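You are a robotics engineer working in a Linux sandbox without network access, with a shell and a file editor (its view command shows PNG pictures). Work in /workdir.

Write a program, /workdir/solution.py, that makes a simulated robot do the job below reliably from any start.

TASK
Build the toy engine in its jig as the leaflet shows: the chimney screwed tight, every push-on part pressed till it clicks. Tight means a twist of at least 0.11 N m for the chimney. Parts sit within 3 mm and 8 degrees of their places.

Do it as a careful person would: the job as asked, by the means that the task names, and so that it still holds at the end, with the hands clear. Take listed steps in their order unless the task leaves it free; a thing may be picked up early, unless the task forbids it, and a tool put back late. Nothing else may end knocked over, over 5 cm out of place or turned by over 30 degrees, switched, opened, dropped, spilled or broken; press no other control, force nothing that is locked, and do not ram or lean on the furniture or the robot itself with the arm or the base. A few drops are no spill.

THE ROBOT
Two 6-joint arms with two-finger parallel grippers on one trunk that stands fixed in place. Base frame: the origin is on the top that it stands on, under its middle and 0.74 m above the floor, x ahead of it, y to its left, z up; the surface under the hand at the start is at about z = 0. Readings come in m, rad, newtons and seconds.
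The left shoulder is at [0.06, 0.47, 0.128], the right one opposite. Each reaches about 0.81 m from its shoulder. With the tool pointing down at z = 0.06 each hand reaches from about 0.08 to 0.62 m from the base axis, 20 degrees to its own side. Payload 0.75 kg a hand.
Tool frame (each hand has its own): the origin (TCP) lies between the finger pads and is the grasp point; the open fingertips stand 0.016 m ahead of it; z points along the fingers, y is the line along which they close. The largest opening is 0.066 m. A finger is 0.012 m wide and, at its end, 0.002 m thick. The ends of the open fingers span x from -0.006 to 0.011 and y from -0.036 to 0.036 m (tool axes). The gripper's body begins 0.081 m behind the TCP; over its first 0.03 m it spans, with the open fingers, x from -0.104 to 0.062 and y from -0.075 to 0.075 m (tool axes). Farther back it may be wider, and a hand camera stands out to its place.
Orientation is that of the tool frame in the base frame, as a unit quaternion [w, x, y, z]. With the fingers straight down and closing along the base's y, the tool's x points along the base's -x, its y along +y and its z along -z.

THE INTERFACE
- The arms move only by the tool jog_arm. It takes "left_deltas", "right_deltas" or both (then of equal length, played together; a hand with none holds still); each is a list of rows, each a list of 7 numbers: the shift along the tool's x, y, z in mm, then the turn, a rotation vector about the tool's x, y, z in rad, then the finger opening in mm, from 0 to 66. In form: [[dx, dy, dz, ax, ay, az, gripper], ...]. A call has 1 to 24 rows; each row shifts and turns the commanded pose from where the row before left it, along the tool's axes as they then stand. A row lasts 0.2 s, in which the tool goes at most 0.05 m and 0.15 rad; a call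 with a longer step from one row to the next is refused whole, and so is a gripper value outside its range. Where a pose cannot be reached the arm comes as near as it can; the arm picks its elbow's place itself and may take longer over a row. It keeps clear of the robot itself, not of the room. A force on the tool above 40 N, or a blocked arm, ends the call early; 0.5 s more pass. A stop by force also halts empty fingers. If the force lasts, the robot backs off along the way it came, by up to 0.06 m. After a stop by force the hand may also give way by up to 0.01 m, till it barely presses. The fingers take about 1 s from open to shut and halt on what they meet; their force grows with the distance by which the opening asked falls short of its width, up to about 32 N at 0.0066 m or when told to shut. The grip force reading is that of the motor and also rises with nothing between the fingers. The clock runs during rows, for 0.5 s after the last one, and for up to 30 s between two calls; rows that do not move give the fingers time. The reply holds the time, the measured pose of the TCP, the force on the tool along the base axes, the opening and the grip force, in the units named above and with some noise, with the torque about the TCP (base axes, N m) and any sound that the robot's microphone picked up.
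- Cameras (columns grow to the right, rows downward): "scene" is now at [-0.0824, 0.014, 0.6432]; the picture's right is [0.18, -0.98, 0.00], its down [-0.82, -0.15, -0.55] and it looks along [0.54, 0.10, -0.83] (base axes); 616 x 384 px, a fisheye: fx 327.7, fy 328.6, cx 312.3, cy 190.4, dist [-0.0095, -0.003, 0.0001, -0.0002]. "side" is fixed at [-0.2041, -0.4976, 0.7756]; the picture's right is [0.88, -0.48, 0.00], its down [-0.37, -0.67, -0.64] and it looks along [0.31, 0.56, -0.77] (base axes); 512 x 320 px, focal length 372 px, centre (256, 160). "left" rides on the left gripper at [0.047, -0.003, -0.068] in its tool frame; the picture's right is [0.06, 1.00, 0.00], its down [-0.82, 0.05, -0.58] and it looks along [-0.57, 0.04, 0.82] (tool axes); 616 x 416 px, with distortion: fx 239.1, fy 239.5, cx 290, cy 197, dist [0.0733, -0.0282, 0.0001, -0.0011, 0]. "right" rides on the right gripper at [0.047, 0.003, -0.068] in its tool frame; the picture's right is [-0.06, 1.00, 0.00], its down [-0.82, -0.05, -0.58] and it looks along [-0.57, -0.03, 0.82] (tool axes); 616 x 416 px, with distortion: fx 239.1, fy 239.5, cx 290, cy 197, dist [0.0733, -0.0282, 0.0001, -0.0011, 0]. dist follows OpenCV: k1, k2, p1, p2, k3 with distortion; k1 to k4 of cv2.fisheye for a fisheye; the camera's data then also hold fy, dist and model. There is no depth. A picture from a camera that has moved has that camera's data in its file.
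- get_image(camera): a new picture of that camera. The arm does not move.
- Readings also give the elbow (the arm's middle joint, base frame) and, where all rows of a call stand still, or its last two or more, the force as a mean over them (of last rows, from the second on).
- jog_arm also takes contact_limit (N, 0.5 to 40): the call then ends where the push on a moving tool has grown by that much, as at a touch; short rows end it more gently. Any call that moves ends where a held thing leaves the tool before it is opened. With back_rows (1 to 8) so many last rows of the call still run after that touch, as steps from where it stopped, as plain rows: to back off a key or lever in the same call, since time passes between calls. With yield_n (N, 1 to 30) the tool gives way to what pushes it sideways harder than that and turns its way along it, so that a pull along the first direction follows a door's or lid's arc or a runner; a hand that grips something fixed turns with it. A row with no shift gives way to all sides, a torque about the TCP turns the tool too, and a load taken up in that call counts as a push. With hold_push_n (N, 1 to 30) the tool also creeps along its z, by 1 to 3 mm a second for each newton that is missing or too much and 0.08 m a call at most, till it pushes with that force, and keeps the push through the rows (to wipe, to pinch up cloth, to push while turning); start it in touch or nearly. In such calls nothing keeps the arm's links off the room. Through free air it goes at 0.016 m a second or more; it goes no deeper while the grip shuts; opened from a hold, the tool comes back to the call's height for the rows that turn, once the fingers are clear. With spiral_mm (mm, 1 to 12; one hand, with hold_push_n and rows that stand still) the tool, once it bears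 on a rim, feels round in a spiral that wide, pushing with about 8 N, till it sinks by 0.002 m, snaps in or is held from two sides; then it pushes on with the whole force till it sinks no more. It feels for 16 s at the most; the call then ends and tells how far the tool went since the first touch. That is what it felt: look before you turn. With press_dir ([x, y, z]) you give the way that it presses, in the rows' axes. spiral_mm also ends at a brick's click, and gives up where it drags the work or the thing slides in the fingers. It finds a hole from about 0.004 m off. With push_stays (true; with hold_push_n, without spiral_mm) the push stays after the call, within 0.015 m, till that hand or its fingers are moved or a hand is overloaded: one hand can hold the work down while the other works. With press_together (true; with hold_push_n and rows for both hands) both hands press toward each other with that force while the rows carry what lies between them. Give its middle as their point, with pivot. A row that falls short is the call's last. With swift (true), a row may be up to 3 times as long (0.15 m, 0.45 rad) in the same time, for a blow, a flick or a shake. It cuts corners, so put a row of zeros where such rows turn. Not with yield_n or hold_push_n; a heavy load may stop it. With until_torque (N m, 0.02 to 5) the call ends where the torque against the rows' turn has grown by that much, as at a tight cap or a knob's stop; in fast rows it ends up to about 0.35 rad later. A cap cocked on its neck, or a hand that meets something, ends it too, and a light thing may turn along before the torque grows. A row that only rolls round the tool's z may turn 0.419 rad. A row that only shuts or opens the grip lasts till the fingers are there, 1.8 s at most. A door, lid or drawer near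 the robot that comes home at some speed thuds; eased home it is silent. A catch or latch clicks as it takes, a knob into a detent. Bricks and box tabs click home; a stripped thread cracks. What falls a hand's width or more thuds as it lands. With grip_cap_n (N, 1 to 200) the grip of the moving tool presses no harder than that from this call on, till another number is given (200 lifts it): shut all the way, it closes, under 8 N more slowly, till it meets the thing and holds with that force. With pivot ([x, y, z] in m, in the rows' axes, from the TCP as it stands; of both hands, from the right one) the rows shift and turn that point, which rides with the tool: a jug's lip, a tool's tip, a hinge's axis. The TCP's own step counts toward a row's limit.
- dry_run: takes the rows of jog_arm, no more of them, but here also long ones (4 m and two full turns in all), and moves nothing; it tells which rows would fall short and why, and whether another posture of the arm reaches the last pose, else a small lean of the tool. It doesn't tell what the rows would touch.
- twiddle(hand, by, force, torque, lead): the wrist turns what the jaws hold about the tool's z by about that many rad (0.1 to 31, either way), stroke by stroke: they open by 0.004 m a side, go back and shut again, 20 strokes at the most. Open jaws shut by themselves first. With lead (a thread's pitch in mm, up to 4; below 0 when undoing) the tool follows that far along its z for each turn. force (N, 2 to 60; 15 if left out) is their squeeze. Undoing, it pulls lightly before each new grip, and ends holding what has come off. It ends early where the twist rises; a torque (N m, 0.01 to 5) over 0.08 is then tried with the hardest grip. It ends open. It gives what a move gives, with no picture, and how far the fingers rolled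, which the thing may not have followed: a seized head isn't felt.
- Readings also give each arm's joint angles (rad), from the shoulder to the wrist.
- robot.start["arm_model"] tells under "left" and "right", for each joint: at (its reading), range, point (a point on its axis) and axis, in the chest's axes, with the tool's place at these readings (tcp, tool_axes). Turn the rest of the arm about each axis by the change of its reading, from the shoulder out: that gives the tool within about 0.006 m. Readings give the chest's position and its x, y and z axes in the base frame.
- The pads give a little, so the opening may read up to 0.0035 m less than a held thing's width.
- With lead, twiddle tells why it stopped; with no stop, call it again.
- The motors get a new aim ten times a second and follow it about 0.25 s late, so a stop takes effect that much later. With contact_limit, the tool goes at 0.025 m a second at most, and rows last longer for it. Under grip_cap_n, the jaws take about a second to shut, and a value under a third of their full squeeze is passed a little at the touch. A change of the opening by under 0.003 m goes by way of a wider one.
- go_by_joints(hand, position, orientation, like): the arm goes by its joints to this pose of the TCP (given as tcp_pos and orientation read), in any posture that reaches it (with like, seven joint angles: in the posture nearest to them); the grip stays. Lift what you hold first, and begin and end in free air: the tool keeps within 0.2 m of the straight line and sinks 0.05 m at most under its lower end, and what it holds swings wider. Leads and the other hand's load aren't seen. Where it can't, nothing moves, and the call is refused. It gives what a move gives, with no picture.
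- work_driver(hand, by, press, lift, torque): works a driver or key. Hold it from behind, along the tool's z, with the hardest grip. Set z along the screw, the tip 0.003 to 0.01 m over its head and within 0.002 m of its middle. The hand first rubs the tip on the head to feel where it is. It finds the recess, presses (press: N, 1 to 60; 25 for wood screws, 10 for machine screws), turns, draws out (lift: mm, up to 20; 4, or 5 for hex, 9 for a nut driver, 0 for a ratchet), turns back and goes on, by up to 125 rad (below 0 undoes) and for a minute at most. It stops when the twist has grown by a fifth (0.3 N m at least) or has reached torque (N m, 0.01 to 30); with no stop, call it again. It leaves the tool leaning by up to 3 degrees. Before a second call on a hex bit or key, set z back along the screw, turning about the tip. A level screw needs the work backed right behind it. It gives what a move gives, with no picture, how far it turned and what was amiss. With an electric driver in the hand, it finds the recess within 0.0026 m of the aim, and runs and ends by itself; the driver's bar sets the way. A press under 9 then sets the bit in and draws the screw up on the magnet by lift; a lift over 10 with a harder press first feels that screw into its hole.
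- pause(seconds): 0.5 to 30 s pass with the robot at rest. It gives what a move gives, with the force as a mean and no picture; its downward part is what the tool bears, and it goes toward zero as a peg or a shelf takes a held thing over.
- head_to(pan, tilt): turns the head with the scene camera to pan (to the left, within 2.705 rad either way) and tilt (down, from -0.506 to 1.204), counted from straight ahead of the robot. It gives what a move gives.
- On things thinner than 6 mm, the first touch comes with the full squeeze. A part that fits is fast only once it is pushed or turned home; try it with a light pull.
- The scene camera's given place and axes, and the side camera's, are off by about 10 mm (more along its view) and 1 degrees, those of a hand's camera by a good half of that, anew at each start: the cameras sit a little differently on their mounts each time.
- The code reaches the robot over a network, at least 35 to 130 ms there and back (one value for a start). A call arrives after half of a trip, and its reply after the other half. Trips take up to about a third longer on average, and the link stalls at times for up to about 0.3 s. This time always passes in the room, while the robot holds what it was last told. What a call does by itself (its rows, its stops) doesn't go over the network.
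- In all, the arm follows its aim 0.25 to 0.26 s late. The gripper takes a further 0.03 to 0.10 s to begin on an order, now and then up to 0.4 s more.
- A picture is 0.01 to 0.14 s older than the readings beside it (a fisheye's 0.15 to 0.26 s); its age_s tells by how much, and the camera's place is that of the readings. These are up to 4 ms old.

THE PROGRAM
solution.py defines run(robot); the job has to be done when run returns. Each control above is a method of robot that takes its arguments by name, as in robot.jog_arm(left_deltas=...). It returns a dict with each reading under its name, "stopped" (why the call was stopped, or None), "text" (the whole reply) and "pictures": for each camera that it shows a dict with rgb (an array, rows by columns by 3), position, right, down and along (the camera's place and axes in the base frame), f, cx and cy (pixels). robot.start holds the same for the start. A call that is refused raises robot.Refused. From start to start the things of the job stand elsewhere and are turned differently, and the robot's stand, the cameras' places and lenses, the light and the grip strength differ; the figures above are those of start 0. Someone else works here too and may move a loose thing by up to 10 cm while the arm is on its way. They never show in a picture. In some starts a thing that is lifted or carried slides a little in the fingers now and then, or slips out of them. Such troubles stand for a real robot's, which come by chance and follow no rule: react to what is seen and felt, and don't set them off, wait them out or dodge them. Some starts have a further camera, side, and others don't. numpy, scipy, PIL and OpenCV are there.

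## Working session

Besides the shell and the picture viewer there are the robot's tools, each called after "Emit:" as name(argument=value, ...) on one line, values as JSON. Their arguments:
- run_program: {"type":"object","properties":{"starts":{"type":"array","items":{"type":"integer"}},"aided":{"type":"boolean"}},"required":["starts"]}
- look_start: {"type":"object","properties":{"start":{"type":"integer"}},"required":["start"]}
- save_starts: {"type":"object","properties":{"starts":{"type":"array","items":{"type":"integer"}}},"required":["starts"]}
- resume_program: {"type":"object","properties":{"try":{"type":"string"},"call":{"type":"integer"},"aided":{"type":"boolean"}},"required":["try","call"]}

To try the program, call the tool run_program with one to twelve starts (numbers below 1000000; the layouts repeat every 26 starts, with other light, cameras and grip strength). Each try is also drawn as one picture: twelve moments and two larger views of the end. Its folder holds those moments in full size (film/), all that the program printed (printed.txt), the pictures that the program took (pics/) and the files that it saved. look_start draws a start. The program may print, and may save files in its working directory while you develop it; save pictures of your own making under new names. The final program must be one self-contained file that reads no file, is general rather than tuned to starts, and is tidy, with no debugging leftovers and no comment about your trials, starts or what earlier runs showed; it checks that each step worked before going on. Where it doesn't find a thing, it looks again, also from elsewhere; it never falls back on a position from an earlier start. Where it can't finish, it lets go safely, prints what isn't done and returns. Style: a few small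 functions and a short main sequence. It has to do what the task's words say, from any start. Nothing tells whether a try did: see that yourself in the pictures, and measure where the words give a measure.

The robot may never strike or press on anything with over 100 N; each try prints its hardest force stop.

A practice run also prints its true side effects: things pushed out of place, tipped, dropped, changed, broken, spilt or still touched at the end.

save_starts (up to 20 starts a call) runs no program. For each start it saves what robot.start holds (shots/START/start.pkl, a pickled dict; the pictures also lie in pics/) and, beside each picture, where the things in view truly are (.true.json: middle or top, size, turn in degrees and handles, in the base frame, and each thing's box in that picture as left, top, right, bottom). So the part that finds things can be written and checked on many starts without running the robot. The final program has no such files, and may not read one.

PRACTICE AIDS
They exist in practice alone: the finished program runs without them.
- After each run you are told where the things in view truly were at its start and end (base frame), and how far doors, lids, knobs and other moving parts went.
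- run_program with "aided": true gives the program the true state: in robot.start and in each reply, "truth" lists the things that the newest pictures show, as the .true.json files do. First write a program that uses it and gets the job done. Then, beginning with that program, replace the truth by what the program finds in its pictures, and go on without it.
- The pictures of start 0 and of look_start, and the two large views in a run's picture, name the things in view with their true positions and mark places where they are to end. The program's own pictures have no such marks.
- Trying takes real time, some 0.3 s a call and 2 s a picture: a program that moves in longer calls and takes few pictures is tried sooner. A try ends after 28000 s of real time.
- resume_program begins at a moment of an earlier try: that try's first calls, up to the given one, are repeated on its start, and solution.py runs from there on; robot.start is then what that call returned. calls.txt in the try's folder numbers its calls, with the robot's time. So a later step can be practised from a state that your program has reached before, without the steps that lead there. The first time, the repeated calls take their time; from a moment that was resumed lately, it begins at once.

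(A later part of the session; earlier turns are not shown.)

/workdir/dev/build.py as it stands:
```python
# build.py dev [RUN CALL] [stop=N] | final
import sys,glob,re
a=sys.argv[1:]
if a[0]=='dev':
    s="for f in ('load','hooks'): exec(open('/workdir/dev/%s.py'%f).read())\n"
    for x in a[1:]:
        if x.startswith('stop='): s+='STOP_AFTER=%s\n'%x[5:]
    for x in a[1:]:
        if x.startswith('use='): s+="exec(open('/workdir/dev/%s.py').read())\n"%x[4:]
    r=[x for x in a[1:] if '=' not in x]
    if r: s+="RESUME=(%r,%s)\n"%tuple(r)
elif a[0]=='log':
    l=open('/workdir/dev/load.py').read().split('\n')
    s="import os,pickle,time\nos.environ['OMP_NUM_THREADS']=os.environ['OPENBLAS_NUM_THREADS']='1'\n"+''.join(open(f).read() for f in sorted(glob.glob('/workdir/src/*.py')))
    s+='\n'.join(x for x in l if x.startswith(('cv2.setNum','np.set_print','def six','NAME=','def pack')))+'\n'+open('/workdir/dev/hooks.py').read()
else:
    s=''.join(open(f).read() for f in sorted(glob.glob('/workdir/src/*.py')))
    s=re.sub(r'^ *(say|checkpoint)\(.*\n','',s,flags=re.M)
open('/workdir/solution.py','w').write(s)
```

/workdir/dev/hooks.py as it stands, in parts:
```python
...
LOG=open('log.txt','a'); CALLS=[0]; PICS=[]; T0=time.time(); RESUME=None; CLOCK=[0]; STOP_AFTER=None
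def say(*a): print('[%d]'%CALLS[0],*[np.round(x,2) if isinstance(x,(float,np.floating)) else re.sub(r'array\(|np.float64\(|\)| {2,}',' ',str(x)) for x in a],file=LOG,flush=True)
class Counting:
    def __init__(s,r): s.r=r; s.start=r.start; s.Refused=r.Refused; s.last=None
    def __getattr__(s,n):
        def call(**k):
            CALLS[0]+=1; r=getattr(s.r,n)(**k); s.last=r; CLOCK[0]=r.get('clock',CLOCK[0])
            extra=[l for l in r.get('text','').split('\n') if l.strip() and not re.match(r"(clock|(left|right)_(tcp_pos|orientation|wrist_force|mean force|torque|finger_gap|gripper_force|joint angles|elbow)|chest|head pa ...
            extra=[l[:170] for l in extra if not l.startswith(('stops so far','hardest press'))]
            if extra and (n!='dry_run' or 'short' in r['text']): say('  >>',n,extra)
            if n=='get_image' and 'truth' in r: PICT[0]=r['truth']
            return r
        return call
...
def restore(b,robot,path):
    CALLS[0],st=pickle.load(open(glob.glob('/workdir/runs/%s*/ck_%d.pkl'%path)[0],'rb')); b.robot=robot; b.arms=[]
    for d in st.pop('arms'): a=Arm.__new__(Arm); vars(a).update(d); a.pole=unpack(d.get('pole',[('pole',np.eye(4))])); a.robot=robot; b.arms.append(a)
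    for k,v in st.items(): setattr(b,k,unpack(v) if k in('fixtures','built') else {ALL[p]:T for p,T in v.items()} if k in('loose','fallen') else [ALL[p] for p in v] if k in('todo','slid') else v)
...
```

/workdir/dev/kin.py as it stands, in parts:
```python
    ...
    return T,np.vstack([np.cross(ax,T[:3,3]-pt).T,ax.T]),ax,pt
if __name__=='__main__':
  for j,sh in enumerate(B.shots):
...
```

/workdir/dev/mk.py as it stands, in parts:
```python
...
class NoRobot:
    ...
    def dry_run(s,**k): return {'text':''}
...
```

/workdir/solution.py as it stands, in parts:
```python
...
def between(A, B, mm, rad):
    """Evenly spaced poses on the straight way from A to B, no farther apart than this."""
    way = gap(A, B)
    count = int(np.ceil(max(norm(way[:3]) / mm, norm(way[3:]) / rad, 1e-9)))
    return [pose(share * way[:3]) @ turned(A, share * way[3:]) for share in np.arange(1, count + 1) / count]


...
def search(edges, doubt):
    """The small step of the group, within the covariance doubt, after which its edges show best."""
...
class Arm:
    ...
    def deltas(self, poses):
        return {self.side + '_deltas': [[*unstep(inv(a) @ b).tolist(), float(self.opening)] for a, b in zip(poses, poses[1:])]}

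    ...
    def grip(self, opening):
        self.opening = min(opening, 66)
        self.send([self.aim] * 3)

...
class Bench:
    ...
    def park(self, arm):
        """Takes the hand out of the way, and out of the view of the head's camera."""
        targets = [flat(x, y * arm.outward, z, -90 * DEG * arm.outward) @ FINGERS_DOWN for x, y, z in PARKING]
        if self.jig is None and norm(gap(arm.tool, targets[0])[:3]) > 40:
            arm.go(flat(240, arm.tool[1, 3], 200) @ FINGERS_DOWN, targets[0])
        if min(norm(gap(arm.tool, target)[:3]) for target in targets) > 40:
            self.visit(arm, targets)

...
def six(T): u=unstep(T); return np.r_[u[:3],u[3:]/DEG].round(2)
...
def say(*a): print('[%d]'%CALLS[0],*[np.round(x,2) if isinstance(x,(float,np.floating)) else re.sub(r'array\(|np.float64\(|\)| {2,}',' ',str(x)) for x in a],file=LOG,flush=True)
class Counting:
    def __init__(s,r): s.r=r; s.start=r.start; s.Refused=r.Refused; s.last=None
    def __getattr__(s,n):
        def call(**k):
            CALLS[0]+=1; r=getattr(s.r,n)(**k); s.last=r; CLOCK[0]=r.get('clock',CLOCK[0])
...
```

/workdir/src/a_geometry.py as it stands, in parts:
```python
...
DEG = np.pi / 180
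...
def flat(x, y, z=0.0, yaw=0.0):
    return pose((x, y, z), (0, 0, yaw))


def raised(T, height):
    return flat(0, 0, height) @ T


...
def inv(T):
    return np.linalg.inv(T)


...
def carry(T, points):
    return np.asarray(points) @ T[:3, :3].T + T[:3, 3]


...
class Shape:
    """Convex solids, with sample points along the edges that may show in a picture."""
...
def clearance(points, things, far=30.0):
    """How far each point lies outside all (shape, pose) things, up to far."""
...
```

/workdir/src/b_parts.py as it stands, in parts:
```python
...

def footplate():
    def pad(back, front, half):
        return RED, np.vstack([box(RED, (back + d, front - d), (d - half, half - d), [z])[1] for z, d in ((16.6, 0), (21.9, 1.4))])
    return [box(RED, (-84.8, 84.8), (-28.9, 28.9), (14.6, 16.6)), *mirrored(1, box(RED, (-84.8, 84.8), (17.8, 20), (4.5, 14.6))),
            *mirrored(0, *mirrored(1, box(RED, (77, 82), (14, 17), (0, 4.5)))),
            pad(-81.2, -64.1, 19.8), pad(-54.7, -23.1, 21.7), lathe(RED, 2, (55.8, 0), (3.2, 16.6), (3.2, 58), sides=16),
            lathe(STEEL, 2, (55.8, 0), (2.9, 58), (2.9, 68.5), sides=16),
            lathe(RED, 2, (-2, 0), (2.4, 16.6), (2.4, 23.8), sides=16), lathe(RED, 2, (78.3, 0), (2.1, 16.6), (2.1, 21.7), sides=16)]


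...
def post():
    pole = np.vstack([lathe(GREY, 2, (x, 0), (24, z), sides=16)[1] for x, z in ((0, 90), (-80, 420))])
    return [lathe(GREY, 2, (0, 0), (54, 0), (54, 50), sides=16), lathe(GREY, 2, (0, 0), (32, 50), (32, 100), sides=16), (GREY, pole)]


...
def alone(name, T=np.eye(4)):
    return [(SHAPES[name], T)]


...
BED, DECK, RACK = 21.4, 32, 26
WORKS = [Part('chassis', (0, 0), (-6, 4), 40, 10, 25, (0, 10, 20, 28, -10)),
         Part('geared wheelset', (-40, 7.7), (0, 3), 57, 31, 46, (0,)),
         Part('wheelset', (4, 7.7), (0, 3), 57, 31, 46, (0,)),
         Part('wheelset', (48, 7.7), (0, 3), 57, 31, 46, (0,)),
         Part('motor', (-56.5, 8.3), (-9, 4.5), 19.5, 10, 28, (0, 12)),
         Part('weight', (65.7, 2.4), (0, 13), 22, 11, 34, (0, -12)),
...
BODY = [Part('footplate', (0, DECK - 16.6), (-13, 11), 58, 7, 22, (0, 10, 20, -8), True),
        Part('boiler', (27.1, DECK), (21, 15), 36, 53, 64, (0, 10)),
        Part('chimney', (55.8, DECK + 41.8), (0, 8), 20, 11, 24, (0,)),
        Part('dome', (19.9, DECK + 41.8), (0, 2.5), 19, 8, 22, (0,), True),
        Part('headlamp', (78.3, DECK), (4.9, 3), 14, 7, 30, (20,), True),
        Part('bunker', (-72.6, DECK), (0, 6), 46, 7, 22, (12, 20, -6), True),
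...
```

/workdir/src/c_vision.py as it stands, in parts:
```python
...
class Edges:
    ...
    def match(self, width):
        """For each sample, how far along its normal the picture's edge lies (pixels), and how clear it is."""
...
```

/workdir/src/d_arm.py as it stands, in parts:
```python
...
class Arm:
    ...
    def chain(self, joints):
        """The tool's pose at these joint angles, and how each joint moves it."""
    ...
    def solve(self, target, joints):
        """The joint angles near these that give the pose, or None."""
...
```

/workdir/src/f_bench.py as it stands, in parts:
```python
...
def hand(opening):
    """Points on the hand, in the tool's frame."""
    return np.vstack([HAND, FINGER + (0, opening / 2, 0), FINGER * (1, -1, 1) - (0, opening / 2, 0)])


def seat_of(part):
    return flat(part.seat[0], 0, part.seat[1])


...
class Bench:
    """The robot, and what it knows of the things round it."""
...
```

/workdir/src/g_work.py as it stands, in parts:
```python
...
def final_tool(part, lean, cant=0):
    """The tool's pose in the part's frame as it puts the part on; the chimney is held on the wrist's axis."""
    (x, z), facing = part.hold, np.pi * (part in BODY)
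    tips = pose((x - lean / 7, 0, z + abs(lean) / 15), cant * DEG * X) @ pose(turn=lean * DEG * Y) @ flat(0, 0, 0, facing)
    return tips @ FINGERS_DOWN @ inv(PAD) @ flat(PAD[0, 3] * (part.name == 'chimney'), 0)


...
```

```bash
cd /workdir && cp -r src dev/src_old8 && cat > dev/pole1.py <<'E'
import os; os.chdir('/tmp')
for f in ('load','hooks'): exec(open('/workdir/dev/%s.py'%f).read())
def bench_at(run,call):
    b=Bench.__new__(Bench); restore(b,None,(run,call)); b.engine=raised(b.jig,BED); return b
if __name__=='__main__':
  b=bench_at('051_start198',444); arm=b.arms[0]
  def read_of(T):
    j=arm.solve(T,np.array([1.5,.7,.9,0,1.6,0.])); return None if j is None else arm.chain(j-arm.offsets)[0]
  import ast
  for l in open('/workdir/runs/052_start198/log.txt'):
    m=re.match(r'\[448\] (\w+) dx (\d+) open (\d+) (\{.*\})',l)
    if m:
        part=[p for p in BODY if p.name==m[1]][0]; out={}
        if int(m[3])!=part.width: continue
        for lean,h in ast.literal_eval(m[4]).items():
            if re.match(r'-?\d+$',h):
                T=read_of(raised(b.engine@seat_of(part)@flat(int(m[2]),0)@final_tool(part,lean),int(h)))
                out[lean]=(int(h),round(clearance(carry(T,hand(part.width)),alone('post')).min(),1),round(clearance(carry(T,hand(part.width)),alone('pole')).min(),1))
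        print(m[1],m[2],re.sub(r'np.float64','',str(out)))
  for run,call in (('054_start224',432),('054_start250',427)):
    b=bench_at(run,call); print(run,[ (a.offsets/DEG).round(2) for a in b.arms],six(b.jig))
    for part in WORKS+BODY:
        arm=b.arms[part in WORKS]
        print(part.name,[(lean,cant,[float(round(clearance(carry(b.engine@seat_of(part)@final_tool(part,lean,cant*np.sign(inv(b.jig)[1,3])),hand(part.width+5)),[p]).min(),1)) for p in arm.pole]) for cant in ((0,2.5,5,7.5) if part.name=='footplate' else (0,)) for lean in part.leans])
E
python dev/pole1.py
```

```text
footplate 0 {-30: (35, (2.0), (3.1)), -20: (30, (-2.5), (-2.5)), -10: (25, (-3.2), (-3.2)), 0: (25, (-3.0), (-3.0)), 10: (20, (-2.8), (-2.8)), 20: (15, (-1.0), (2.9)), 30: (10, (0.3), (5.3)), 40: (5, (0.1), (9.8))}
footplate 15 {-30: (35, (-2.8), (-2.8)), -20: (30, (-3.2), (-3.2)), -10: (25, (-3.7), (-3.7)), 0: (20, (-3.9), (-3.9)), 10: (15, (-0.0), (2.3)), 20: (5, (-0.2), (6.8)), 30: (-5, (-2.4), (11.2)), 40: (-5, (-1.2), (16.4))}
footplate 30 {-30: (30, (-5.6), (-5.6)), -20: (25, (-4.8), (-4.8)), -10: (20, (-5.2), (-5.2)), 0: (10, (-1.1), (-1.1)), 10: (0, (0.8), (9.0)), 20: (-5, (0.2), (16.4)), 30: (-10, (0.4), (20.5))}
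footplate 45 {-30: (35, (-6.0), (-6.0)), -20: (25, (-5.7), (-5.7)), -10: (10, (-3.2), (-3.2)), 0: (-15, (0.4), (6.4)), 10: (-20, (1.6), (18.7))}
boiler 0 {-30: (0, (-9.6), (-9.6)), -20: (-20, (-6.3), (-6.3))}
chimney 0 {}
dome 0 {}
headlamp 0 {}
bunker 0 {10: (-15, (-5.6), (-5.6)), 20: (0, (-7.9), (-7.9)), 30: (10, (-7.3), (-7.3)), 40: (10, (-6.4), (-6.4))}
cab 0 {-20: (-5, (2.2), (7.5)), -10: (-5, (-0.3), (-0.3)), 0: (-5, (-5.0), (-5.0)), 10: (-5, (-4.2), (-4.2)), 20: (-5, (-3.0), (-3.0)), 30: (-5, (-0.2), (-0.2)), 40: (0, (1.6), (8.3))}
roof 0 {}
054_start224 [array([-1.  ,  0.07,  0.14, -0.13,  2.99, -1.11]), array([ 1.2 , -0.01,  0.12, -1.38, -1.39,  2.08])] [82.58 30.42  0.3  -0.01 -0.02 91.05]
chassis [(0, 0, [-5.7, -0.3]), (10, 0, [1.8, 5.0]), (20, 0, [11.5, 13.8]), (28, 0, [15.2, 17.1]), (-10, 0, [-7.1, -0.3])]
geared wheelset [(0, 0, [-4.8, 1.1])]
wheelset [(0, 0, [-1.2, 3.7])]
wheelset [(0, 0, [30.0, 30.0])]
motor [(0, 0, [-1.1, 7.7]), (12, 0, [-6.8, 1.0])]
weight [(0, 0, [30.0, 30.0]), (-12, 0, [30.0, 30.0])]
cell [(0, 0, [-1.1, 4.5]), (10, 0, [10.4, 11.8]), (18, 0, [21.5, 21.5])]
footplate [(0, 0, [-2.0, -0.4]), (10, 0, [1.3, 0.2]), (20, 0, [5.3, 3.9]), (-8, 0, [-2.4, 0.5]), (0, 2.5, [2.8, 4.5]), (10, 2.5, [5.8, 5.1]), (20, 2.5, [8.0, 7.1]), (-8, 2.5, [2.4, 5.4]), (0, 5, [7.4, 8.6]), (10, 5, [9.0, 9.1]), (20, 5, [11.0, 10.3]), (-8, 5, [6.7, 8.5]), (0, 7.5, [10.6, 11.8]), (10, 7.5, [12.2, 12.4]), (20, 7.5, [14.2, 13.6]), (-8, 7.5, [9.8, 11.6])]
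boiler [(0, 0, [30.0, 27.5]), (10, 0, [30.0, 30.0])]
chimney [(0, 0, [30.0, 30.0])]
dome [(0, 0, [17.7, 15.4])]
headlamp [(20, 0, [30.0, 30.0])]
bunker [(12, 0, [1.1, 4.6]), (20, 0, [-1.8, 0.7]), (-6, 0, [18.0, 26.1])]
cab [(6, 0, [4.1, 5.3]), (16, 0, [4.6, 5.1])]
roof [(6, 0, [9.1, 10.6]), (16, 0, [9.7, 10.4])]
054_start250 [array([-1.  , -0.13,  0.17, -0.21,  2.96, -1.01]), array([ 1.14,  0.01,  0.15, -1.33, -1.42,  1.95])] [82.88 30.13  0.32 -0.02 -0.03 90.98]
chassis [(0, 0, [-5.5, -0.9]), (10, 0, [1.9, 4.4]), (20, 0, [11.6, 13.2]), (28, 0, [15.3, 16.5]), (-10, 0, [-6.9, -0.9])]
geared wheelset [(0, 0, [-4.6, 0.5])]
wheelset [(0, 0, [-1.1, 3.1])]
wheelset [(0, 0, [30.0, 30.0])]
motor [(0, 0, [-0.8, 7.2]), (12, 0, [-6.5, 0.4])]
weight [(0, 0, [30.0, 30.0]), (-12, 0, [30.0, 30.0])]
cell [(0, 0, [-1.0, 3.8]), (10, 0, [10.4, 11.3]), (18, 0, [21.5, 21.3])]
footplate [(0, 0, [-1.7, -0.1]), (10, 0, [1.5, 0.5]), (20, 0, [5.4, 4.5]), (-8, 0, [-2.2, 0.8]), (0, 2.5, [3.1, 4.8]), (10, 2.5, [6.0, 5.4]), (20, 2.5, [8.1, 7.7]), (-8, 2.5, [2.6, 5.7]), (0, 5, [7.6, 9.3]), (10, 5, [9.2, 9.7]), (20, 5, [11.2, 10.9]), (-8, 5, [6.9, 9.2]), (0, 7.5, [10.8, 12.4]), (10, 7.5, [12.4, 13.0]), (20, 7.5, [14.4, 14.2]), (-8, 7.5, [10.0, 12.2])]
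boiler [(0, 0, [30.0, 27.0]), (10, 0, [30.0, 30.0])]
chimney [(0, 0, [30.0, 30.0])]
dome [(0, 0, [17.8, 15.0])]
headlamp [(20, 0, [30.0, 30.0])]
bunker [(12, 0, [1.3, 5.1]), (20, 0, [-1.6, 0.9]), (-6, 0, [18.3, 26.8])]
cab [(6, 0, [4.3, 5.4]), (16, 0, [4.9, 5.2])]
roof [(6, 0, [9.4, 10.5]), (16, 0, [9.9, 10.3])]
```

```bash
cd /workdir && sed -n 68,270p runs/054_start224/log.txt | grep -E "CHECK|grasp|gripped|held|push|relaxed" | cut -c1-130 | head -100
```

```text
[90] CHECKPOINT before chassis real 175 cpu 30 sim 118
[91] grasp -10.66 True 40 [-2.39 0. 20.02 0. 10. 0. ] [ [ 289., -442., 143.] ,  [ 327., -269., 116.] ,  [ 189., -228., 89.] ,  [ 1
[95] grasp -4.9 True 40 [-2.39 -0.67 20.01 2.49 10. 0.22] [ [ 188., -227., 87.] ,  [ 241., -123., 88.] ,  [ 193., -214., 88.] ,  [
[103] gripped 39.5 [0.61 0.16 0.39]
[105] held [ 0.61 ] [ 0.56 -0.3 0.4 0.02 -0.15 0.27]
[109] held [ 0.6 ,  0.61 ] [-0.08 0.02 0.08 -0.02 0.06 0.01]
[111] held [ 0.6 ] [0.02 0.01 0.02 0.08 0.02 0. ]
[115] held [ 0.58 ,  0.58 ] [-0.02 0.03 -0. 0.08 0.02 -0.01]
[119] push 4 [-0.73 -0.41 1. -0.08 0.12 0.04] [-0.01, 2.35, 2.06]
[120] push 8 [-0.63 -0.41 0.5 -0.08 0.12 0.04] [-0.18, 1.99, 11.93]
[122] held [ 0.57 ,  0.57 ] [-0. -0.01 0.02 0.09 -0. -0.04]
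[122] relaxed [-0.75 -0.66 0.54 -0.08 0.13 0.02]
[128] CHECKPOINT before geared wheelset real 243 cpu 36 sim 183
[129] grasp 24.83 True 57 [ 2.3 -1.39 18.94 5. -0. -0. ] [ [ 86., 28., 120.] ,  [115., 19., 120.] ,  [ 119., -208., 120.] ,  [ 119
[141] gripped 57.0 [-0.3 0.73 0.69]
[143] held [ 0.62 ] [-0.46 -0.64 0.91 -0.05 0.57 0.25]
[147] held [ 0.64 ] [-0.09 -0.02 0.07 0.03 0.1 0.05]
[152] held [ 0.72 ] [-0.03 0. -0.01 0.05 0. 0.01]
[155] held [ 0.75 ] [ 0. 0. -0. 0.02 -0.01 -0. ]
[163] push 4 [-1.27 1.38 6.59 0.4 -0.12 -0.18] [-0.49, -2.48, 0.76]
[164] push 8 [-1.17 1.12 1.81 0.25 -0.13 -0. ] [-0.12, 6.12, 3.97]
[165] push 12 [-1.08 0.98 0.35 -0.24 0.01 0.09] [-1.45, 4.3, 12.99]
[167] held [ 0.73 ] [ 0.11 0.04 -0.06 0.03 -0.05 -0.02]
[167] relaxed [-0.94 0.57 0.62 -0.06 -0.11 0.1 ]
[173] CHECKPOINT before wheelset real 310 cpu 39 sim 239
[174] grasp 23.72 True 57 [ 2.3 -0.7 18.98 2.5 -0. -0. ] [ [ 88., -8., 120.] ,  [ 102., -125., 120.] ,  [ 115., -242., 120.] ,  [ 
[181] gripped 56.1 [0.18 0.91 0.18]
[183] held [ 0.75 ] [ 0.28 -0.34 0.3 0.07 0.21 0.14]
[187] held [ 0.71 ] [-0.01 -0.03 0.07 0.08 0.07 -0. ]
[194] held [ 0.78 ] [-0.04 0.01 -0.02 0.04 0.02 0.04]
[200] held [ 0.79 ] [-0.02 0. -0.02 0.03 0.01 0.01]
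[211] push 4 [-0.23 0.04 6.72 0.09 -0.18 -0.03] [-0.02, 1.36, 1.94]
[212] push 8 [-0.28 0.24 3.02 0.09 -0.02 -0.02] [-0.39, 4.44, 3.6]
[213] push 12 [-0.27 -0.55 0.35 -0.22 -0.03 -0.01] [0.12, 5.56, 11.04]
[215] held [ 0.75 ] [ 0.04 0. -0.01 0.03 -0.02 0.02]
[215] relaxed [-0.45 -0.24 0.46 -0.2 -0.25 -0.02]
[221] CHECKPOINT before wheelset real 369 cpu 42 sim 300
[222] grasp 24.99 True 57 [ 2.3 0. 19. 0. -0. 0. ] [ [ 85., 36., 120.] ,  [111., 36., 120.] ,  [ 111., -156., 120.] ,  [ 111., -15
[230] gripped 56.0 [-0.33 -0.41 -0.04]
[232] held [ 0.81 ] [-0.05 -0.15 0.22 0. 0.07 0.02]
[236] held [ 0.72 ] [-0.01 -0.01 -0.04 -0.04 0.02 0. ]
[241] held [ 0.77 ] [-0.04 0.01 0.04 0.01 0.01 0.03]
[247] held [ 0.73 ] [-0.01 -0. -0.04 0.01 0. -0.02]
[258] push 4 [-1.3 0.1 2.45 -0.07 -0.02 -0.11] [-0.23, -5.36, 0.57]
[259] push 8 [-1.15 0.11 0.35 -0.06 -0.18 -0.09] [0.55, 9.66, 14.34]
[261] held [ 0.74 ] [ 0.05 0.02 0.03 0.02 -0.01 0.03]
[261] relaxed [-0.71 0.4 0.46 -0.07 -0.41 -0.05]
[267] CHECKPOINT before motor real 420 cpu 45 sim 358
[268] grasp 0.0 False 20.0 [ -4.79 0. 19.1 0. 0. 180. ] [ [ 82., 79., 150.] ,  [ 82., -93., 150.] ,  [-69., -93., 150.] ,  [-69., 
[282] gripped 18.8 [ 0.18 -0.01 -0.69]
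[284] held [ 0.61 ] [ 0.12 0.18 -0.01 0.01 -0.21 0.01]
[287] held [ 0.61 ] [ 0.01 0. 0.01 0.01 -0.04 0.02]
[296] grasp 25.0 True 19.5 [-6.7 -0.7 20.48 2.5 -0. -0. ] [ [ -63., -168., 75.] ,  [ -61., -169., 83.] ,  [ -60., -169., 90.] ,  [
[305] gripped 18.6 [-0.78 0.06 0.16]
[307] held [ 0.62 ] [ 0.33 -0.41 0.8 0.01 0.22 -0.05]
[311] held [ 0.64 ] [-0.12 -0.01 0.08 -0. 0.12 -0.06]
[313] held [ 0.53 ,  0.46 ] [-0.02 0. 0.03 -0. 0.01 -0.07]
[316] held [ 0.61 ] [-0.02 -0.04 0.02 -0.01 -0. -0.1 ]
[320] push 4 [-1.17 0.33 1.13 0.22 0.48 0.08] [-0.01, 0.92, 1.97]
[321] push 8 [-1.37 0.23 0.14 0.23 0.48 0.08] [-0.51, 2.55, 10.64]
[323] held [ 0.54 ,  0.54 ] [ 0.05 0.01 0.2 0. -0.32 -0.1 ]
[323] relaxed [-1.14 0.28 0.72 0.21 0.14 -0.03]
[329] CHECKPOINT before weight real 505 cpu 55 sim 447
[330] grasp 21.53 True 22 [ 0.64 0. 29.93 0. -12. 0. ] [ [ 86., -35., 120.] ,  [ 76., -118., 120.] ,  [ 66., -200., 120.] ,  [ 66.
[337] gripped 21.3 [-0.54 -0.81 1.11]
[339] held [ 0.59 ,  0.59 ] [ 0.39 -0.18 0.17 -0.06 0.45 0.03]
[343] held [ 0.67 ] [ 0.03 -0.21 -0.28 -0.01 0.46 0.02]
[346] held [ 0.59 ,  0.67 ] [-0.03 0.04 -0.03 0.02 -0. -0.03]
[350] held [ 0.59 ,  0.69 ] [ 0.27 0.12 -0.75 -0.03 0.88 0.03]
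[355] push 4 [ 0.26 -0.12 5.94 -0.02 -0.21 -0.29] [-0.1, 2.33, 1.57]
[356] push 8 [ 0.35 -0.01 3.34 -0.03 -0.2 -0.2 ] [-0.03, 8.24, 4.71]
[357] push 12 [ 0.2 -0.24 -1.16 -0.1 -0.12 -0.2 ] [0.32, 9.14, 10.13]
[359] held [ 0.77 ] [ 0.4 0.04 0.38 -0.03 -0.07 0. ]
[359] relaxed [ 1.3 -0.49 -0.65 -0.06 -0.39 -0.13]
[365] CHECKPOINT before cell real 557 cpu 59 sim 496
[366] grasp -6.0 False 14.0 [ 8.53 -0. 18.21 -0. 30. 0. ] [ [ 82., 95., 120.] ,  [105., -97., 120.] ,  [ 8., -289., 120.] ,  [ 8.,
[375] gripped 13.6 [-0.28 0.53 -0.09]
[377] held [ 0.66 ] [ 0.04 -0.12 -0.25 0. -0.2 -0.05]
[380] held [ 0.75 ] [ 0.11 0.1 0.16 0. -0.2 0. ]
[389] grasp 25.0 True 14 [ 3.61 0. 19.52 0. 10. 0. ] [ [ 28., -242., 74.] ,  [ 28., -239., 81.] ,  [ 27., -235., 88.] ,  [ 27., -2
[397] gripped 13.6 [-0.2 -0.68 0.15]
[399] held [ 0.69 ] [ 0.06 -0. 0.68 0. -0.34 0.01]
[403] held [ 0.78 ] [-0.03 0.02 0.17 0. 0.08 0.06]
[410] held [ 0.82 ] [-0.03 -0.03 0.02 0. -0.01 0.01]
[415] held [ 0.76 ] [-0. 0. 0.06 0. -0.04 -0.04]
[424] push 4 [ 1.87 0.31 6.53 0.02 -0.79 0. ] [0.18, 0.13, 3.42]
[425] push 8 [ 2. 0.18 3.14 -0.07 -0.88 -0.06] [0.52, 7.84, 6.89]
[426] push 12 [ 1.66 -0. 0.94 0.02 -1.12 -0.05] [0.78, 7.72, 13.05]
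```

View /workdir/runs/054_start224/film.png

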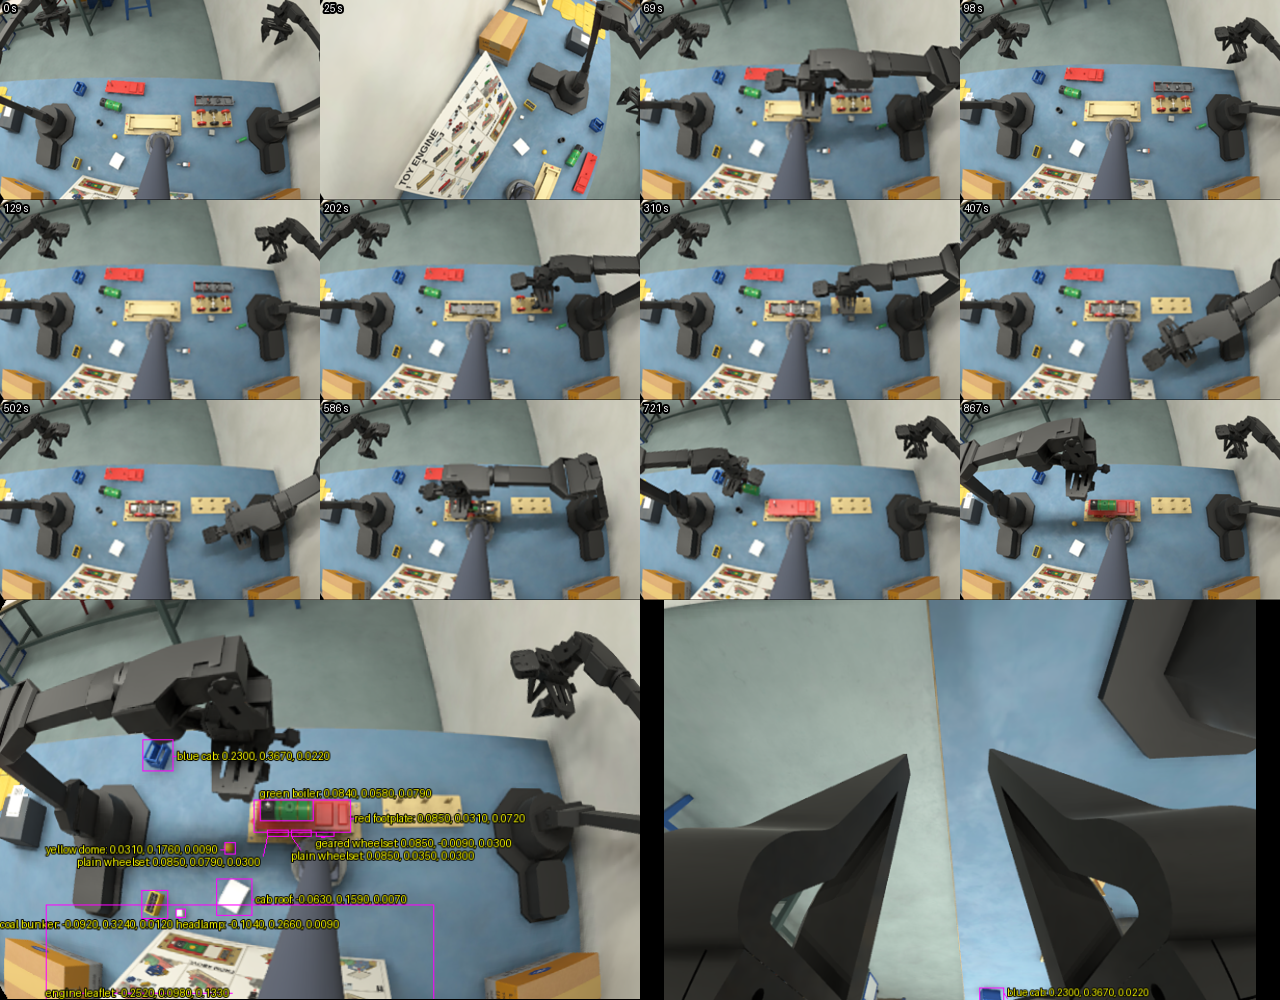

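```bash
cd /workdir && cat > dev/exp.py <<'E'
# practice harness: how low does the robot allow these tool poses near the post? (dry runs only)
def lowest(arm,T,opening):
    arm.opening=opening
    js=[arm.solve(raised(T,h),np.array([1.5,.7,.9,0,1.6,0.])) for h in (70,-40)]
    if js[0] is None or js[1] is None: return 'ik'
    a,b=[arm.chain(j-arm.offsets)[0] for j in js]
    poses=[arm.command,flat(100,0)@a,a,*between(a,b,5.3,1)][:25]
    t=arm.robot.r.dry_run(**arm.deltas(poses))['text']
    m=re.search(r'would fall short: row (\d+).*?\(row \d+: (.*?); short by ([\d.]+) m',t)
    if not m: return 'ok'
    return '%d%s'%(70-110/(len(poses)-3)*(int(m[1])-2)+1000*float(m[3]),'' if 'body' in m[2] else '*'+m[2][:12])
def _run(robot):
    old=Bench.__new__(Bench); restore(old,None,('054_start224',432)); engine=raised(old.jig,BED)
    bench=Bench(robot)
    for arm,o in zip(bench.arms,old.arms):
        bench.park(arm); arm.offsets=o.offsets
    arm=bench.arms[0]
    for real in (66,50):
        arm.grip(real); say('REAL OPENING',arm.gap)
        for part,leans in ((BODY[0],(-8,0,10,20)),(BODY[5],(-6,0,12,20)),(BODY[6],(6,16)),(BODY[7],(6,))):
            for lean in leans:
                say(part.name,'lean',lean,{c:lowest(arm,engine@seat_of(part)@final_tool(part,lean,c),real) for c in (0,1,2,3,4,5,6,8,10)})
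    arm=bench.arms[1]
    for part in (WORKS[0],WORKS[1],WORKS[2],WORKS[4],WORKS[6],BODY[0]._replace(hold=(-10,11))):
        for lean in part.leans[:3]:
            say('RIGHT',part.name,'lean',lean,{c:lowest(arm,engine@seat_of(part)@final_tool(part,lean,c),66) for c in (0,2,4,6)})
    part=BODY[6]._replace(hold=(-18.7,8)); say('RIGHT cab',lowest(arm,engine@seat_of(part)@final_tool(part,-40),66))
E
python dev/build.py dev use=exp; cat solution.py
```

```text
for f in ('load','hooks'): exec(open('/workdir/dev/%s.py'%f).read())
exec(open('/workdir/dev/exp.py').read())
```

Emit:
run_program(starts=[16], aided=true)

```text
start 16: the program ran to its end; ended at 39 s after 255 calls; force stops 0; side effects: none; picture: runs/055_start16/film.png
truly, at the start (base frame, m): engine chassis middle [0.189, -0.23, 0.012], turned 90.0 degrees; geared wheelset middle [0.11, -0.21, 0.026], turned 90.0 degrees; plain wheelset middle [0.11, -0.262, 0.026], turned 90.0 degrees; plain wheelset middle [0.11, -0.158, 0.026], turned 90.0 degrees; engine motor middle [-0.067, -0.086, 0.008], turned 87.0 degrees; ballast weight middle [0.052, -0.198, 0.011], turned 82.0 degrees; green boiler middle [0.158, 0.205, 0.025], turned 75.0 degrees; green cell middle [0.019, -0.328, 0.007], turned 106.0 degrees; red footplate middle [0.243, 0.156, 0.035], turned 86.0 degrees; chimney middle [0.081, 0.243, 0.015], turned 100.0 degrees; yellow dome middle [0.031, 0.176, 0.009], turned 66.0 degrees; headlamp middle [-0.104, 0.266, 0.009], turned 97.0 degrees; blue cab middle [0.23, 0.367, 0.022], turned 77.0 degrees; cab roof middle [-0.063, 0.159, 0.007], turned 65.0 degrees; coal bunker middle [-0.092, 0.324, 0.012], turned 74.0 degrees
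truly, at the end (base frame, m): engine chassis middle [0.189, -0.23, 0.012], turned 90.0 degrees; geared wheelset middle [0.11, -0.21, 0.026], turned 90.0 degrees; plain wheelset middle [0.11, -0.262, 0.026], turned 90.0 degrees; plain wheelset middle [0.11, -0.158, 0.026], turned 90.0 degrees; engine motor middle [-0.067, -0.086, 0.008], turned 87.0 degrees; ballast weight middle [0.052, -0.198, 0.011], turned 82.0 degrees; green boiler middle [0.158, 0.205, 0.025], turned 75.0 degrees; green cell middle [0.019, -0.328, 0.007], turned 106.0 degrees; red footplate middle [0.243, 0.156, 0.035], turned 86.0 degrees; chimney middle [0.081, 0.243, 0.015], turned 100.0 degrees; yellow dome middle [0.031, 0.176, 0.009], turned 66.0 degrees; headlamp middle [-0.104, 0.266, 0.009], turned 97.0 degrees; blue cab middle [0.23, 0.367, 0.022], turned 77.0 degrees; cab roof middle [-0.063, 0.159, 0.007], turned 65.0 degrees; coal bunker middle [-0.092, 0.324, 0.012], turned 74.0 degrees; label feeder middle [0.054, 0.77, 0.038], turned 90.0 degrees
```

```bash
cd /workdir && cat runs/055*/log.txt | cut -c1-200
```

```text
[435] REAL OPENING 66.1
[435] footplate lean -8 {0: '27', 1: '25', 2: '23', 3: '22', 4: '20', 5: '19', 6: '18', 8: '11', 10: '-1'}
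[435] footplate lean 0 {0: '25', 1: '24', 2: '21', 3: '19', 4: '17', 5: '15', 6: '12', 8: '7', 10: '-2'}
[435] footplate lean 10 {0: '22', 1: '21', 2: '17', 3: '15', 4: '13', 5: '11', 6: '7', 8: '0', 10: '-5'}
[435] footplate lean 20 {0: '19', 1: '17', 2: '15', 3: '12', 4: '8', 5: '5', 6: '1', 8: '-4', 10: '-4'}
[435] bunker lean -6 {0: 'ok', 1: 'ok', 2: 'ok', 3: 'ok', 4: 'ok', 5: 'ok', 6: 'ok', 8: 'ok', 10: 'ok'}
[435] bunker lean 0 {0: '-26', 1: '-28', 2: '-31', 3: 'ok', 4: 'ok', 5: 'ok', 6: 'ok', 8: 'ok', 10: 'ok'}
[435] bunker lean 12 {0: '-9', 1: '-10', 2: '-10', 3: '-12', 4: '-15', 5: '-17', 6: '-23', 8: '-29', 10: '-33'}
[435] bunker lean 20 {0: '2', 1: '-4', 2: '-7', 3: '-6', 4: '-8', 5: '-10', 6: '-15', 8: '-21', 10: '-24'}
[435] cab lean 6 {0: '0', 1: '-1', 2: '-4', 3: '-5', 4: '-6', 5: '-9', 6: '-13', 8: '-18', 10: '-21'}
[435] cab lean 16 {0: '0', 1: '0', 2: '-4', 3: '-4', 4: '-6', 5: '-9', 6: '-12', 8: '-17', 10: '-20'}
[435] roof lean 6 {0: '-22', 1: '-23', 2: '-25', 3: '-27', 4: '-29', 5: '-31', 6: '-36', 8: 'ok', 10: 'ok'}
[436] REAL OPENING 50.3
[436] footplate lean -8 {0: '18', 1: '11', 2: '2', 3: '2', 4: '2', 5: '1', 6: '1', 8: '0', 10: '0'}
[436] footplate lean 0 {0: '18', 1: '11', 2: '3', 3: '0', 4: '0', 5: '0', 6: '0', 8: '0', 10: '-1'}
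[436] footplate lean 10 {0: '13', 1: '6', 2: '0', 3: '0', 4: '0', 5: '0', 6: '-1', 8: '-2', 10: '-4'}
[436] footplate lean 20 {0: '0', 1: '-1', 2: '-1', 3: '-2', 4: '-2', 5: '-2', 6: '-3', 8: '-4', 10: '-4'}
[436] bunker lean -6 {0: 'ok', 1: 'ok', 2: 'ok', 3: 'ok', 4: 'ok', 5: 'ok', 6: 'ok', 8: 'ok', 10: 'ok'}
[436] bunker lean 0 {0: 'ok', 1: 'ok', 2: 'ok', 3: 'ok', 4: 'ok', 5: 'ok', 6: 'ok', 8: 'ok', 10: 'ok'}
[436] bunker lean 12 {0: '-15', 1: '-20', 2: '-22', 3: '-23', 4: '-30', 5: 'ok', 6: 'ok', 8: 'ok', 10: 'ok'}
[436] bunker lean 20 {0: '2', 1: '-4', 2: '-11', 3: '-17', 4: '-20', 5: '-21', 6: '-24', 8: 'ok', 10: 'ok'}
[436] cab lean 6 {0: '-4', 1: '-12', 2: '-19', 3: '-21', 4: '-24', 5: '-25', 6: '-26', 8: '-28', 10: '-28'}
[436] cab lean 16 {0: '-9', 1: '-14', 2: '-17', 3: '-20', 4: '-24', 5: '-25', 6: '-28', 8: '-29', 10: '-29'}
[436] roof lean 6 {0: '-26', 1: '-34', 2: 'ok', 3: 'ok', 4: 'ok', 5: 'ok', 6: 'ok', 8: 'ok', 10: 'ok'}
[436] RIGHT chassis lean 0 {0: '21', 2: '20', 4: '19', 6: '18'}
[436] RIGHT chassis lean 10 {0: '19', 2: '18', 4: '17', 6: '15'}
[436] RIGHT chassis lean 20 {0: '18', 2: '16', 4: '16', 6: '80*joint 5 at i'}
[436] RIGHT geared wheelset lean 0 {0: '14', 2: '15', 4: '13', 6: '12'}
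[436] RIGHT wheelset lean 0 {0: '7', 2: '4', 4: '2', 6: '0'}
[436] RIGHT motor lean 0 {0: '-8', 2: '-8', 4: '-13', 6: '-15'}
[436] RIGHT motor lean 12 {0: '10', 2: '4', 4: '-2', 6: '-8'}
[436] RIGHT cell lean 0 {0: '4', 2: '2', 4: '0', 6: '0'}
[436] RIGHT cell lean 10 {0: '0', 2: '0', 4: '-1', 6: '-4'}
[436] RIGHT cell lean 18 {0: '80*joint 5 at i', 2: '82*joint 5 at i', 4: '83*joint 5 at i', 6: '85*joint 5 at i'}
[436] RIGHT footplate lean 0 {0: '0', 2: '0', 4: '-1', 6: '-2'}
[436] RIGHT footplate lean 10 {0: '-1', 2: '-2', 4: '-4', 6: '-4'}
[436] RIGHT footplate lean 20 {0: '78*joint 5 at i', 2: '80*joint 5 at i', 4: '82*joint 5 at i', 6: '84*joint 5 at i'}
[436] RIGHT cab -35
[436] END real 67 cpu 2 sim 23 mem 143
```

```bash
cd /workdir && cat > dev/pole2.py <<'E'
exec(open('/workdir/dev/pole1.py').read().split("if __name__")[0])
import ast
b=bench_at('054_start224',432)
def read_of(arm,T):
    j=arm.solve(T,np.array([1.5,.7,.9,0,1.6,0.])); return arm.chain(j-arm.offsets)[0]
P=[[(Shape([s]),np.eye(4))] for s in post()]
for l in open(glob.glob('/workdir/runs/055*/log.txt')[0]):
    if 'REAL' in l: real=float(l.split()[-1]); print(l)
    m=re.match(r'\[\d+\] (RIGHT )?([\w ]+) lean (-?\d+) (\{.*\})',l)
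    if m:
        part=[p for p in WORKS+BODY if p.name==m[2]][0]; out=''; arm=b.arms[bool(m[1])]; op=66 if m[1] else real
        for c,h in ast.literal_eval(m[4]).items():
            if re.match(r'-?\d+$',h) and c in (0,2,5,6,10):
                T=read_of(arm,raised(b.engine@seat_of(part)@final_tool(part,int(m[3]),c),int(h)))
                out+=' | c%d h%s '%(c,h)+' '.join('%.1f'%clearance(carry(T,hand(op)),p).min() for p in P)
        print(m[1] or '',m[2],m[3],out)
E
python dev/pole2.py
```

```text
[435] REAL OPENING 66.1

 footplate -8  | c0 h27 24.9 -2.0 -3.1 | c2 h23 22.0 -1.0 -0.4 | c5 h19 19.7 -0.9 2.5 | c6 h18 19.2 -0.2 3.6 | c10 h-1 2.3 0.3 4.6
 footplate 0  | c0 h25 24.2 -1.0 -2.9 | c2 h21 21.4 -1.2 0.0 | c5 h15 17.0 -0.9 2.7 | c6 h12 14.6 -0.5 3.3 | c10 h-2 2.6 -0.7 5.7
 footplate 10  | c0 h22 23.0 -0.8 -2.2 | c2 h17 19.1 -1.5 0.4 | c5 h11 14.7 -1.0 3.3 | c6 h7 11.2 -1.0 3.8 | c10 h-5 1.1 -0.7 6.9
 footplate 20  | c0 h19 21.7 -1.2 0.1 | c2 h15 18.7 -1.6 2.2 | c5 h5 10.2 -1.1 4.4 | c6 h1 6.7 -1.7 5.1 | c10 h-4 3.4 1.1 10.1
 bunker -6 
 bunker 0  | c0 h-26 1.4 1.3 6.8 | c2 h-31 0.5 2.4 8.2
 bunker 12  | c0 h-9 9.8 -1.9 -6.4 | c2 h-10 10.0 -0.9 -3.2 | c5 h-17 7.6 -1.1 0.8 | c6 h-23 4.9 -2.8 1.5 | c10 h-33 3.1 0.2 7.4
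 bunker 20  | c0 h2 16.4 0.0 -7.5 | c2 h-7 10.8 -2.5 -5.7 | c5 h-10 11.4 -1.0 -0.5 | c6 h-15 8.2 -3.5 0.3 | c10 h-24 5.9 -3.0 5.4
 cab 6  | c0 h0 25.9 -1.8 -3.6 | c2 h-4 23.1 -2.0 -0.9 | c5 h-9 19.7 -2.4 1.9 | c6 h-13 16.2 -1.8 2.3 | c10 h-21 10.3 -2.5 5.9
 cab 16  | c0 h0 27.6 -2.2 -2.9 | c2 h-4 24.7 -2.3 -0.4 | c5 h-9 21.3 -2.8 2.5 | c6 h-12 18.8 -2.1 3.1 | c10 h-20 12.7 -1.6 6.8
 roof 6  | c0 h-22 25.8 -1.9 -3.6 | c2 h-25 24.0 -2.0 -0.7 | c5 h-31 19.6 -2.4 1.8 | c6 h-36 15.1 -2.9 2.0
[436] REAL OPENING 50.3

 footplate -8  | c0 h18 15.9 1.5 -5.1 | c2 h2 0.7 -0.2 -4.9 | c5 h1 1.0 2.2 0.8 | c6 h1 1.4 3.0 2.8 | c10 h0 2.0 6.4 10.7
 footplate 0  | c0 h18 17.2 1.6 -4.6 | c2 h3 3.1 -0.5 -4.0 | c5 h0 1.3 0.7 1.4 | c6 h0 1.7 1.7 3.5 | c10 h-1 2.3 5.8 11.6
 footplate 10  | c0 h13 13.9 0.8 -4.3 | c2 h0 1.8 -1.3 -3.1 | c5 h0 3.0 1.7 3.2 | c6 h-1 2.4 2.7 5.2 | c10 h-4 0.8 5.6 13.1
 footplate 20  | c0 h0 2.6 -1.7 1.5 | c2 h-1 2.4 0.0 5.1 | c5 h-2 2.5 1.9 10.2 | c6 h-3 1.8 3.0 11.5 | c10 h-4 2.1 6.6 17.2
 bunker -6 
 bunker 0 
 bunker 12  | c0 h-15 7.8 -1.9 -7.6 | c2 h-22 5.5 -0.6 -5.5
 bunker 20  | c0 h2 17.0 2.8 -7.5 | c2 h-11 11.6 -1.5 -6.6 | c5 h-21 8.1 -1.2 -3.0 | c6 h-24 6.2 -0.3 -1.7
 cab 6  | c0 h-4 21.9 2.1 -4.5 | c2 h-19 7.8 -3.0 -4.0 | c5 h-25 3.0 -1.9 0.6 | c6 h-26 2.4 -0.9 2.4 | c10 h-28 1.9 2.2 10.1
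 cab 16  | c0 h-9 18.6 -0.3 -5.0 | c2 h-17 11.4 -2.0 -2.8 | c5 h-25 4.6 -1.3 1.5 | c6 h-28 2.0 -1.0 2.9 | c10 h-29 2.4 2.6 10.9
 roof 6  | c0 h-26 21.8 2.1 -4.6
RIGHT  chassis 0  | c0 h21 0.5 -1.2 6.2 | c2 h20 1.0 -0.0 8.6 | c6 h18 1.9 3.6 13.1
RIGHT  chassis 10  | c0 h19 1.4 1.1 8.2 | c2 h18 1.6 2.5 10.5 | c6 h15 1.6 4.9 15.2
RIGHT  chassis 20  | c0 h18 1.6 2.9 11.1 | c2 h16 1.7 3.3 13.0
RIGHT  geared wheelset 0  | c0 h14 -0.1 -2.2 4.8 | c2 h15 1.1 0.9 7.8 | c6 h12 1.0 3.1 12.1
RIGHT  wheelset 0  | c0 h7 0.1 -2.7 6.2 | c2 h4 0.3 -1.4 8.0 | c6 h0 -0.3 2.8 12.0
RIGHT  motor 0  | c0 h-8 -0.7 1.7 4.6 | c2 h-8 -0.3 3.2 8.0 | c6 h-15 0.0 6.3 12.2
RIGHT  motor 12  | c0 h10 6.4 -3.4 3.0 | c2 h4 3.7 -2.2 5.4 | c6 h-8 1.6 1.4 8.3
RIGHT  cell 0  | c0 h4 -0.1 -2.9 6.1 | c2 h2 0.1 -1.1 8.1 | c6 h0 0.7 2.5 12.6
RIGHT  cell 10  | c0 h0 -0.2 -0.4 8.7 | c2 h0 0.1 1.4 10.9 | c6 h-4 0.8 5.1 14.8
RIGHT  cell 18 
RIGHT  footplate 0  | c0 h0 0.5 0.0 6.4 | c2 h0 1.0 2.2 8.9 | c6 h-2 1.8 4.5 13.4
RIGHT  footplate 10  | c0 h-1 0.8 -0.3 7.4 | c2 h-2 1.0 1.5 9.7 | c6 h-4 1.2 5.1 14.5
RIGHT  footplate 20 
```

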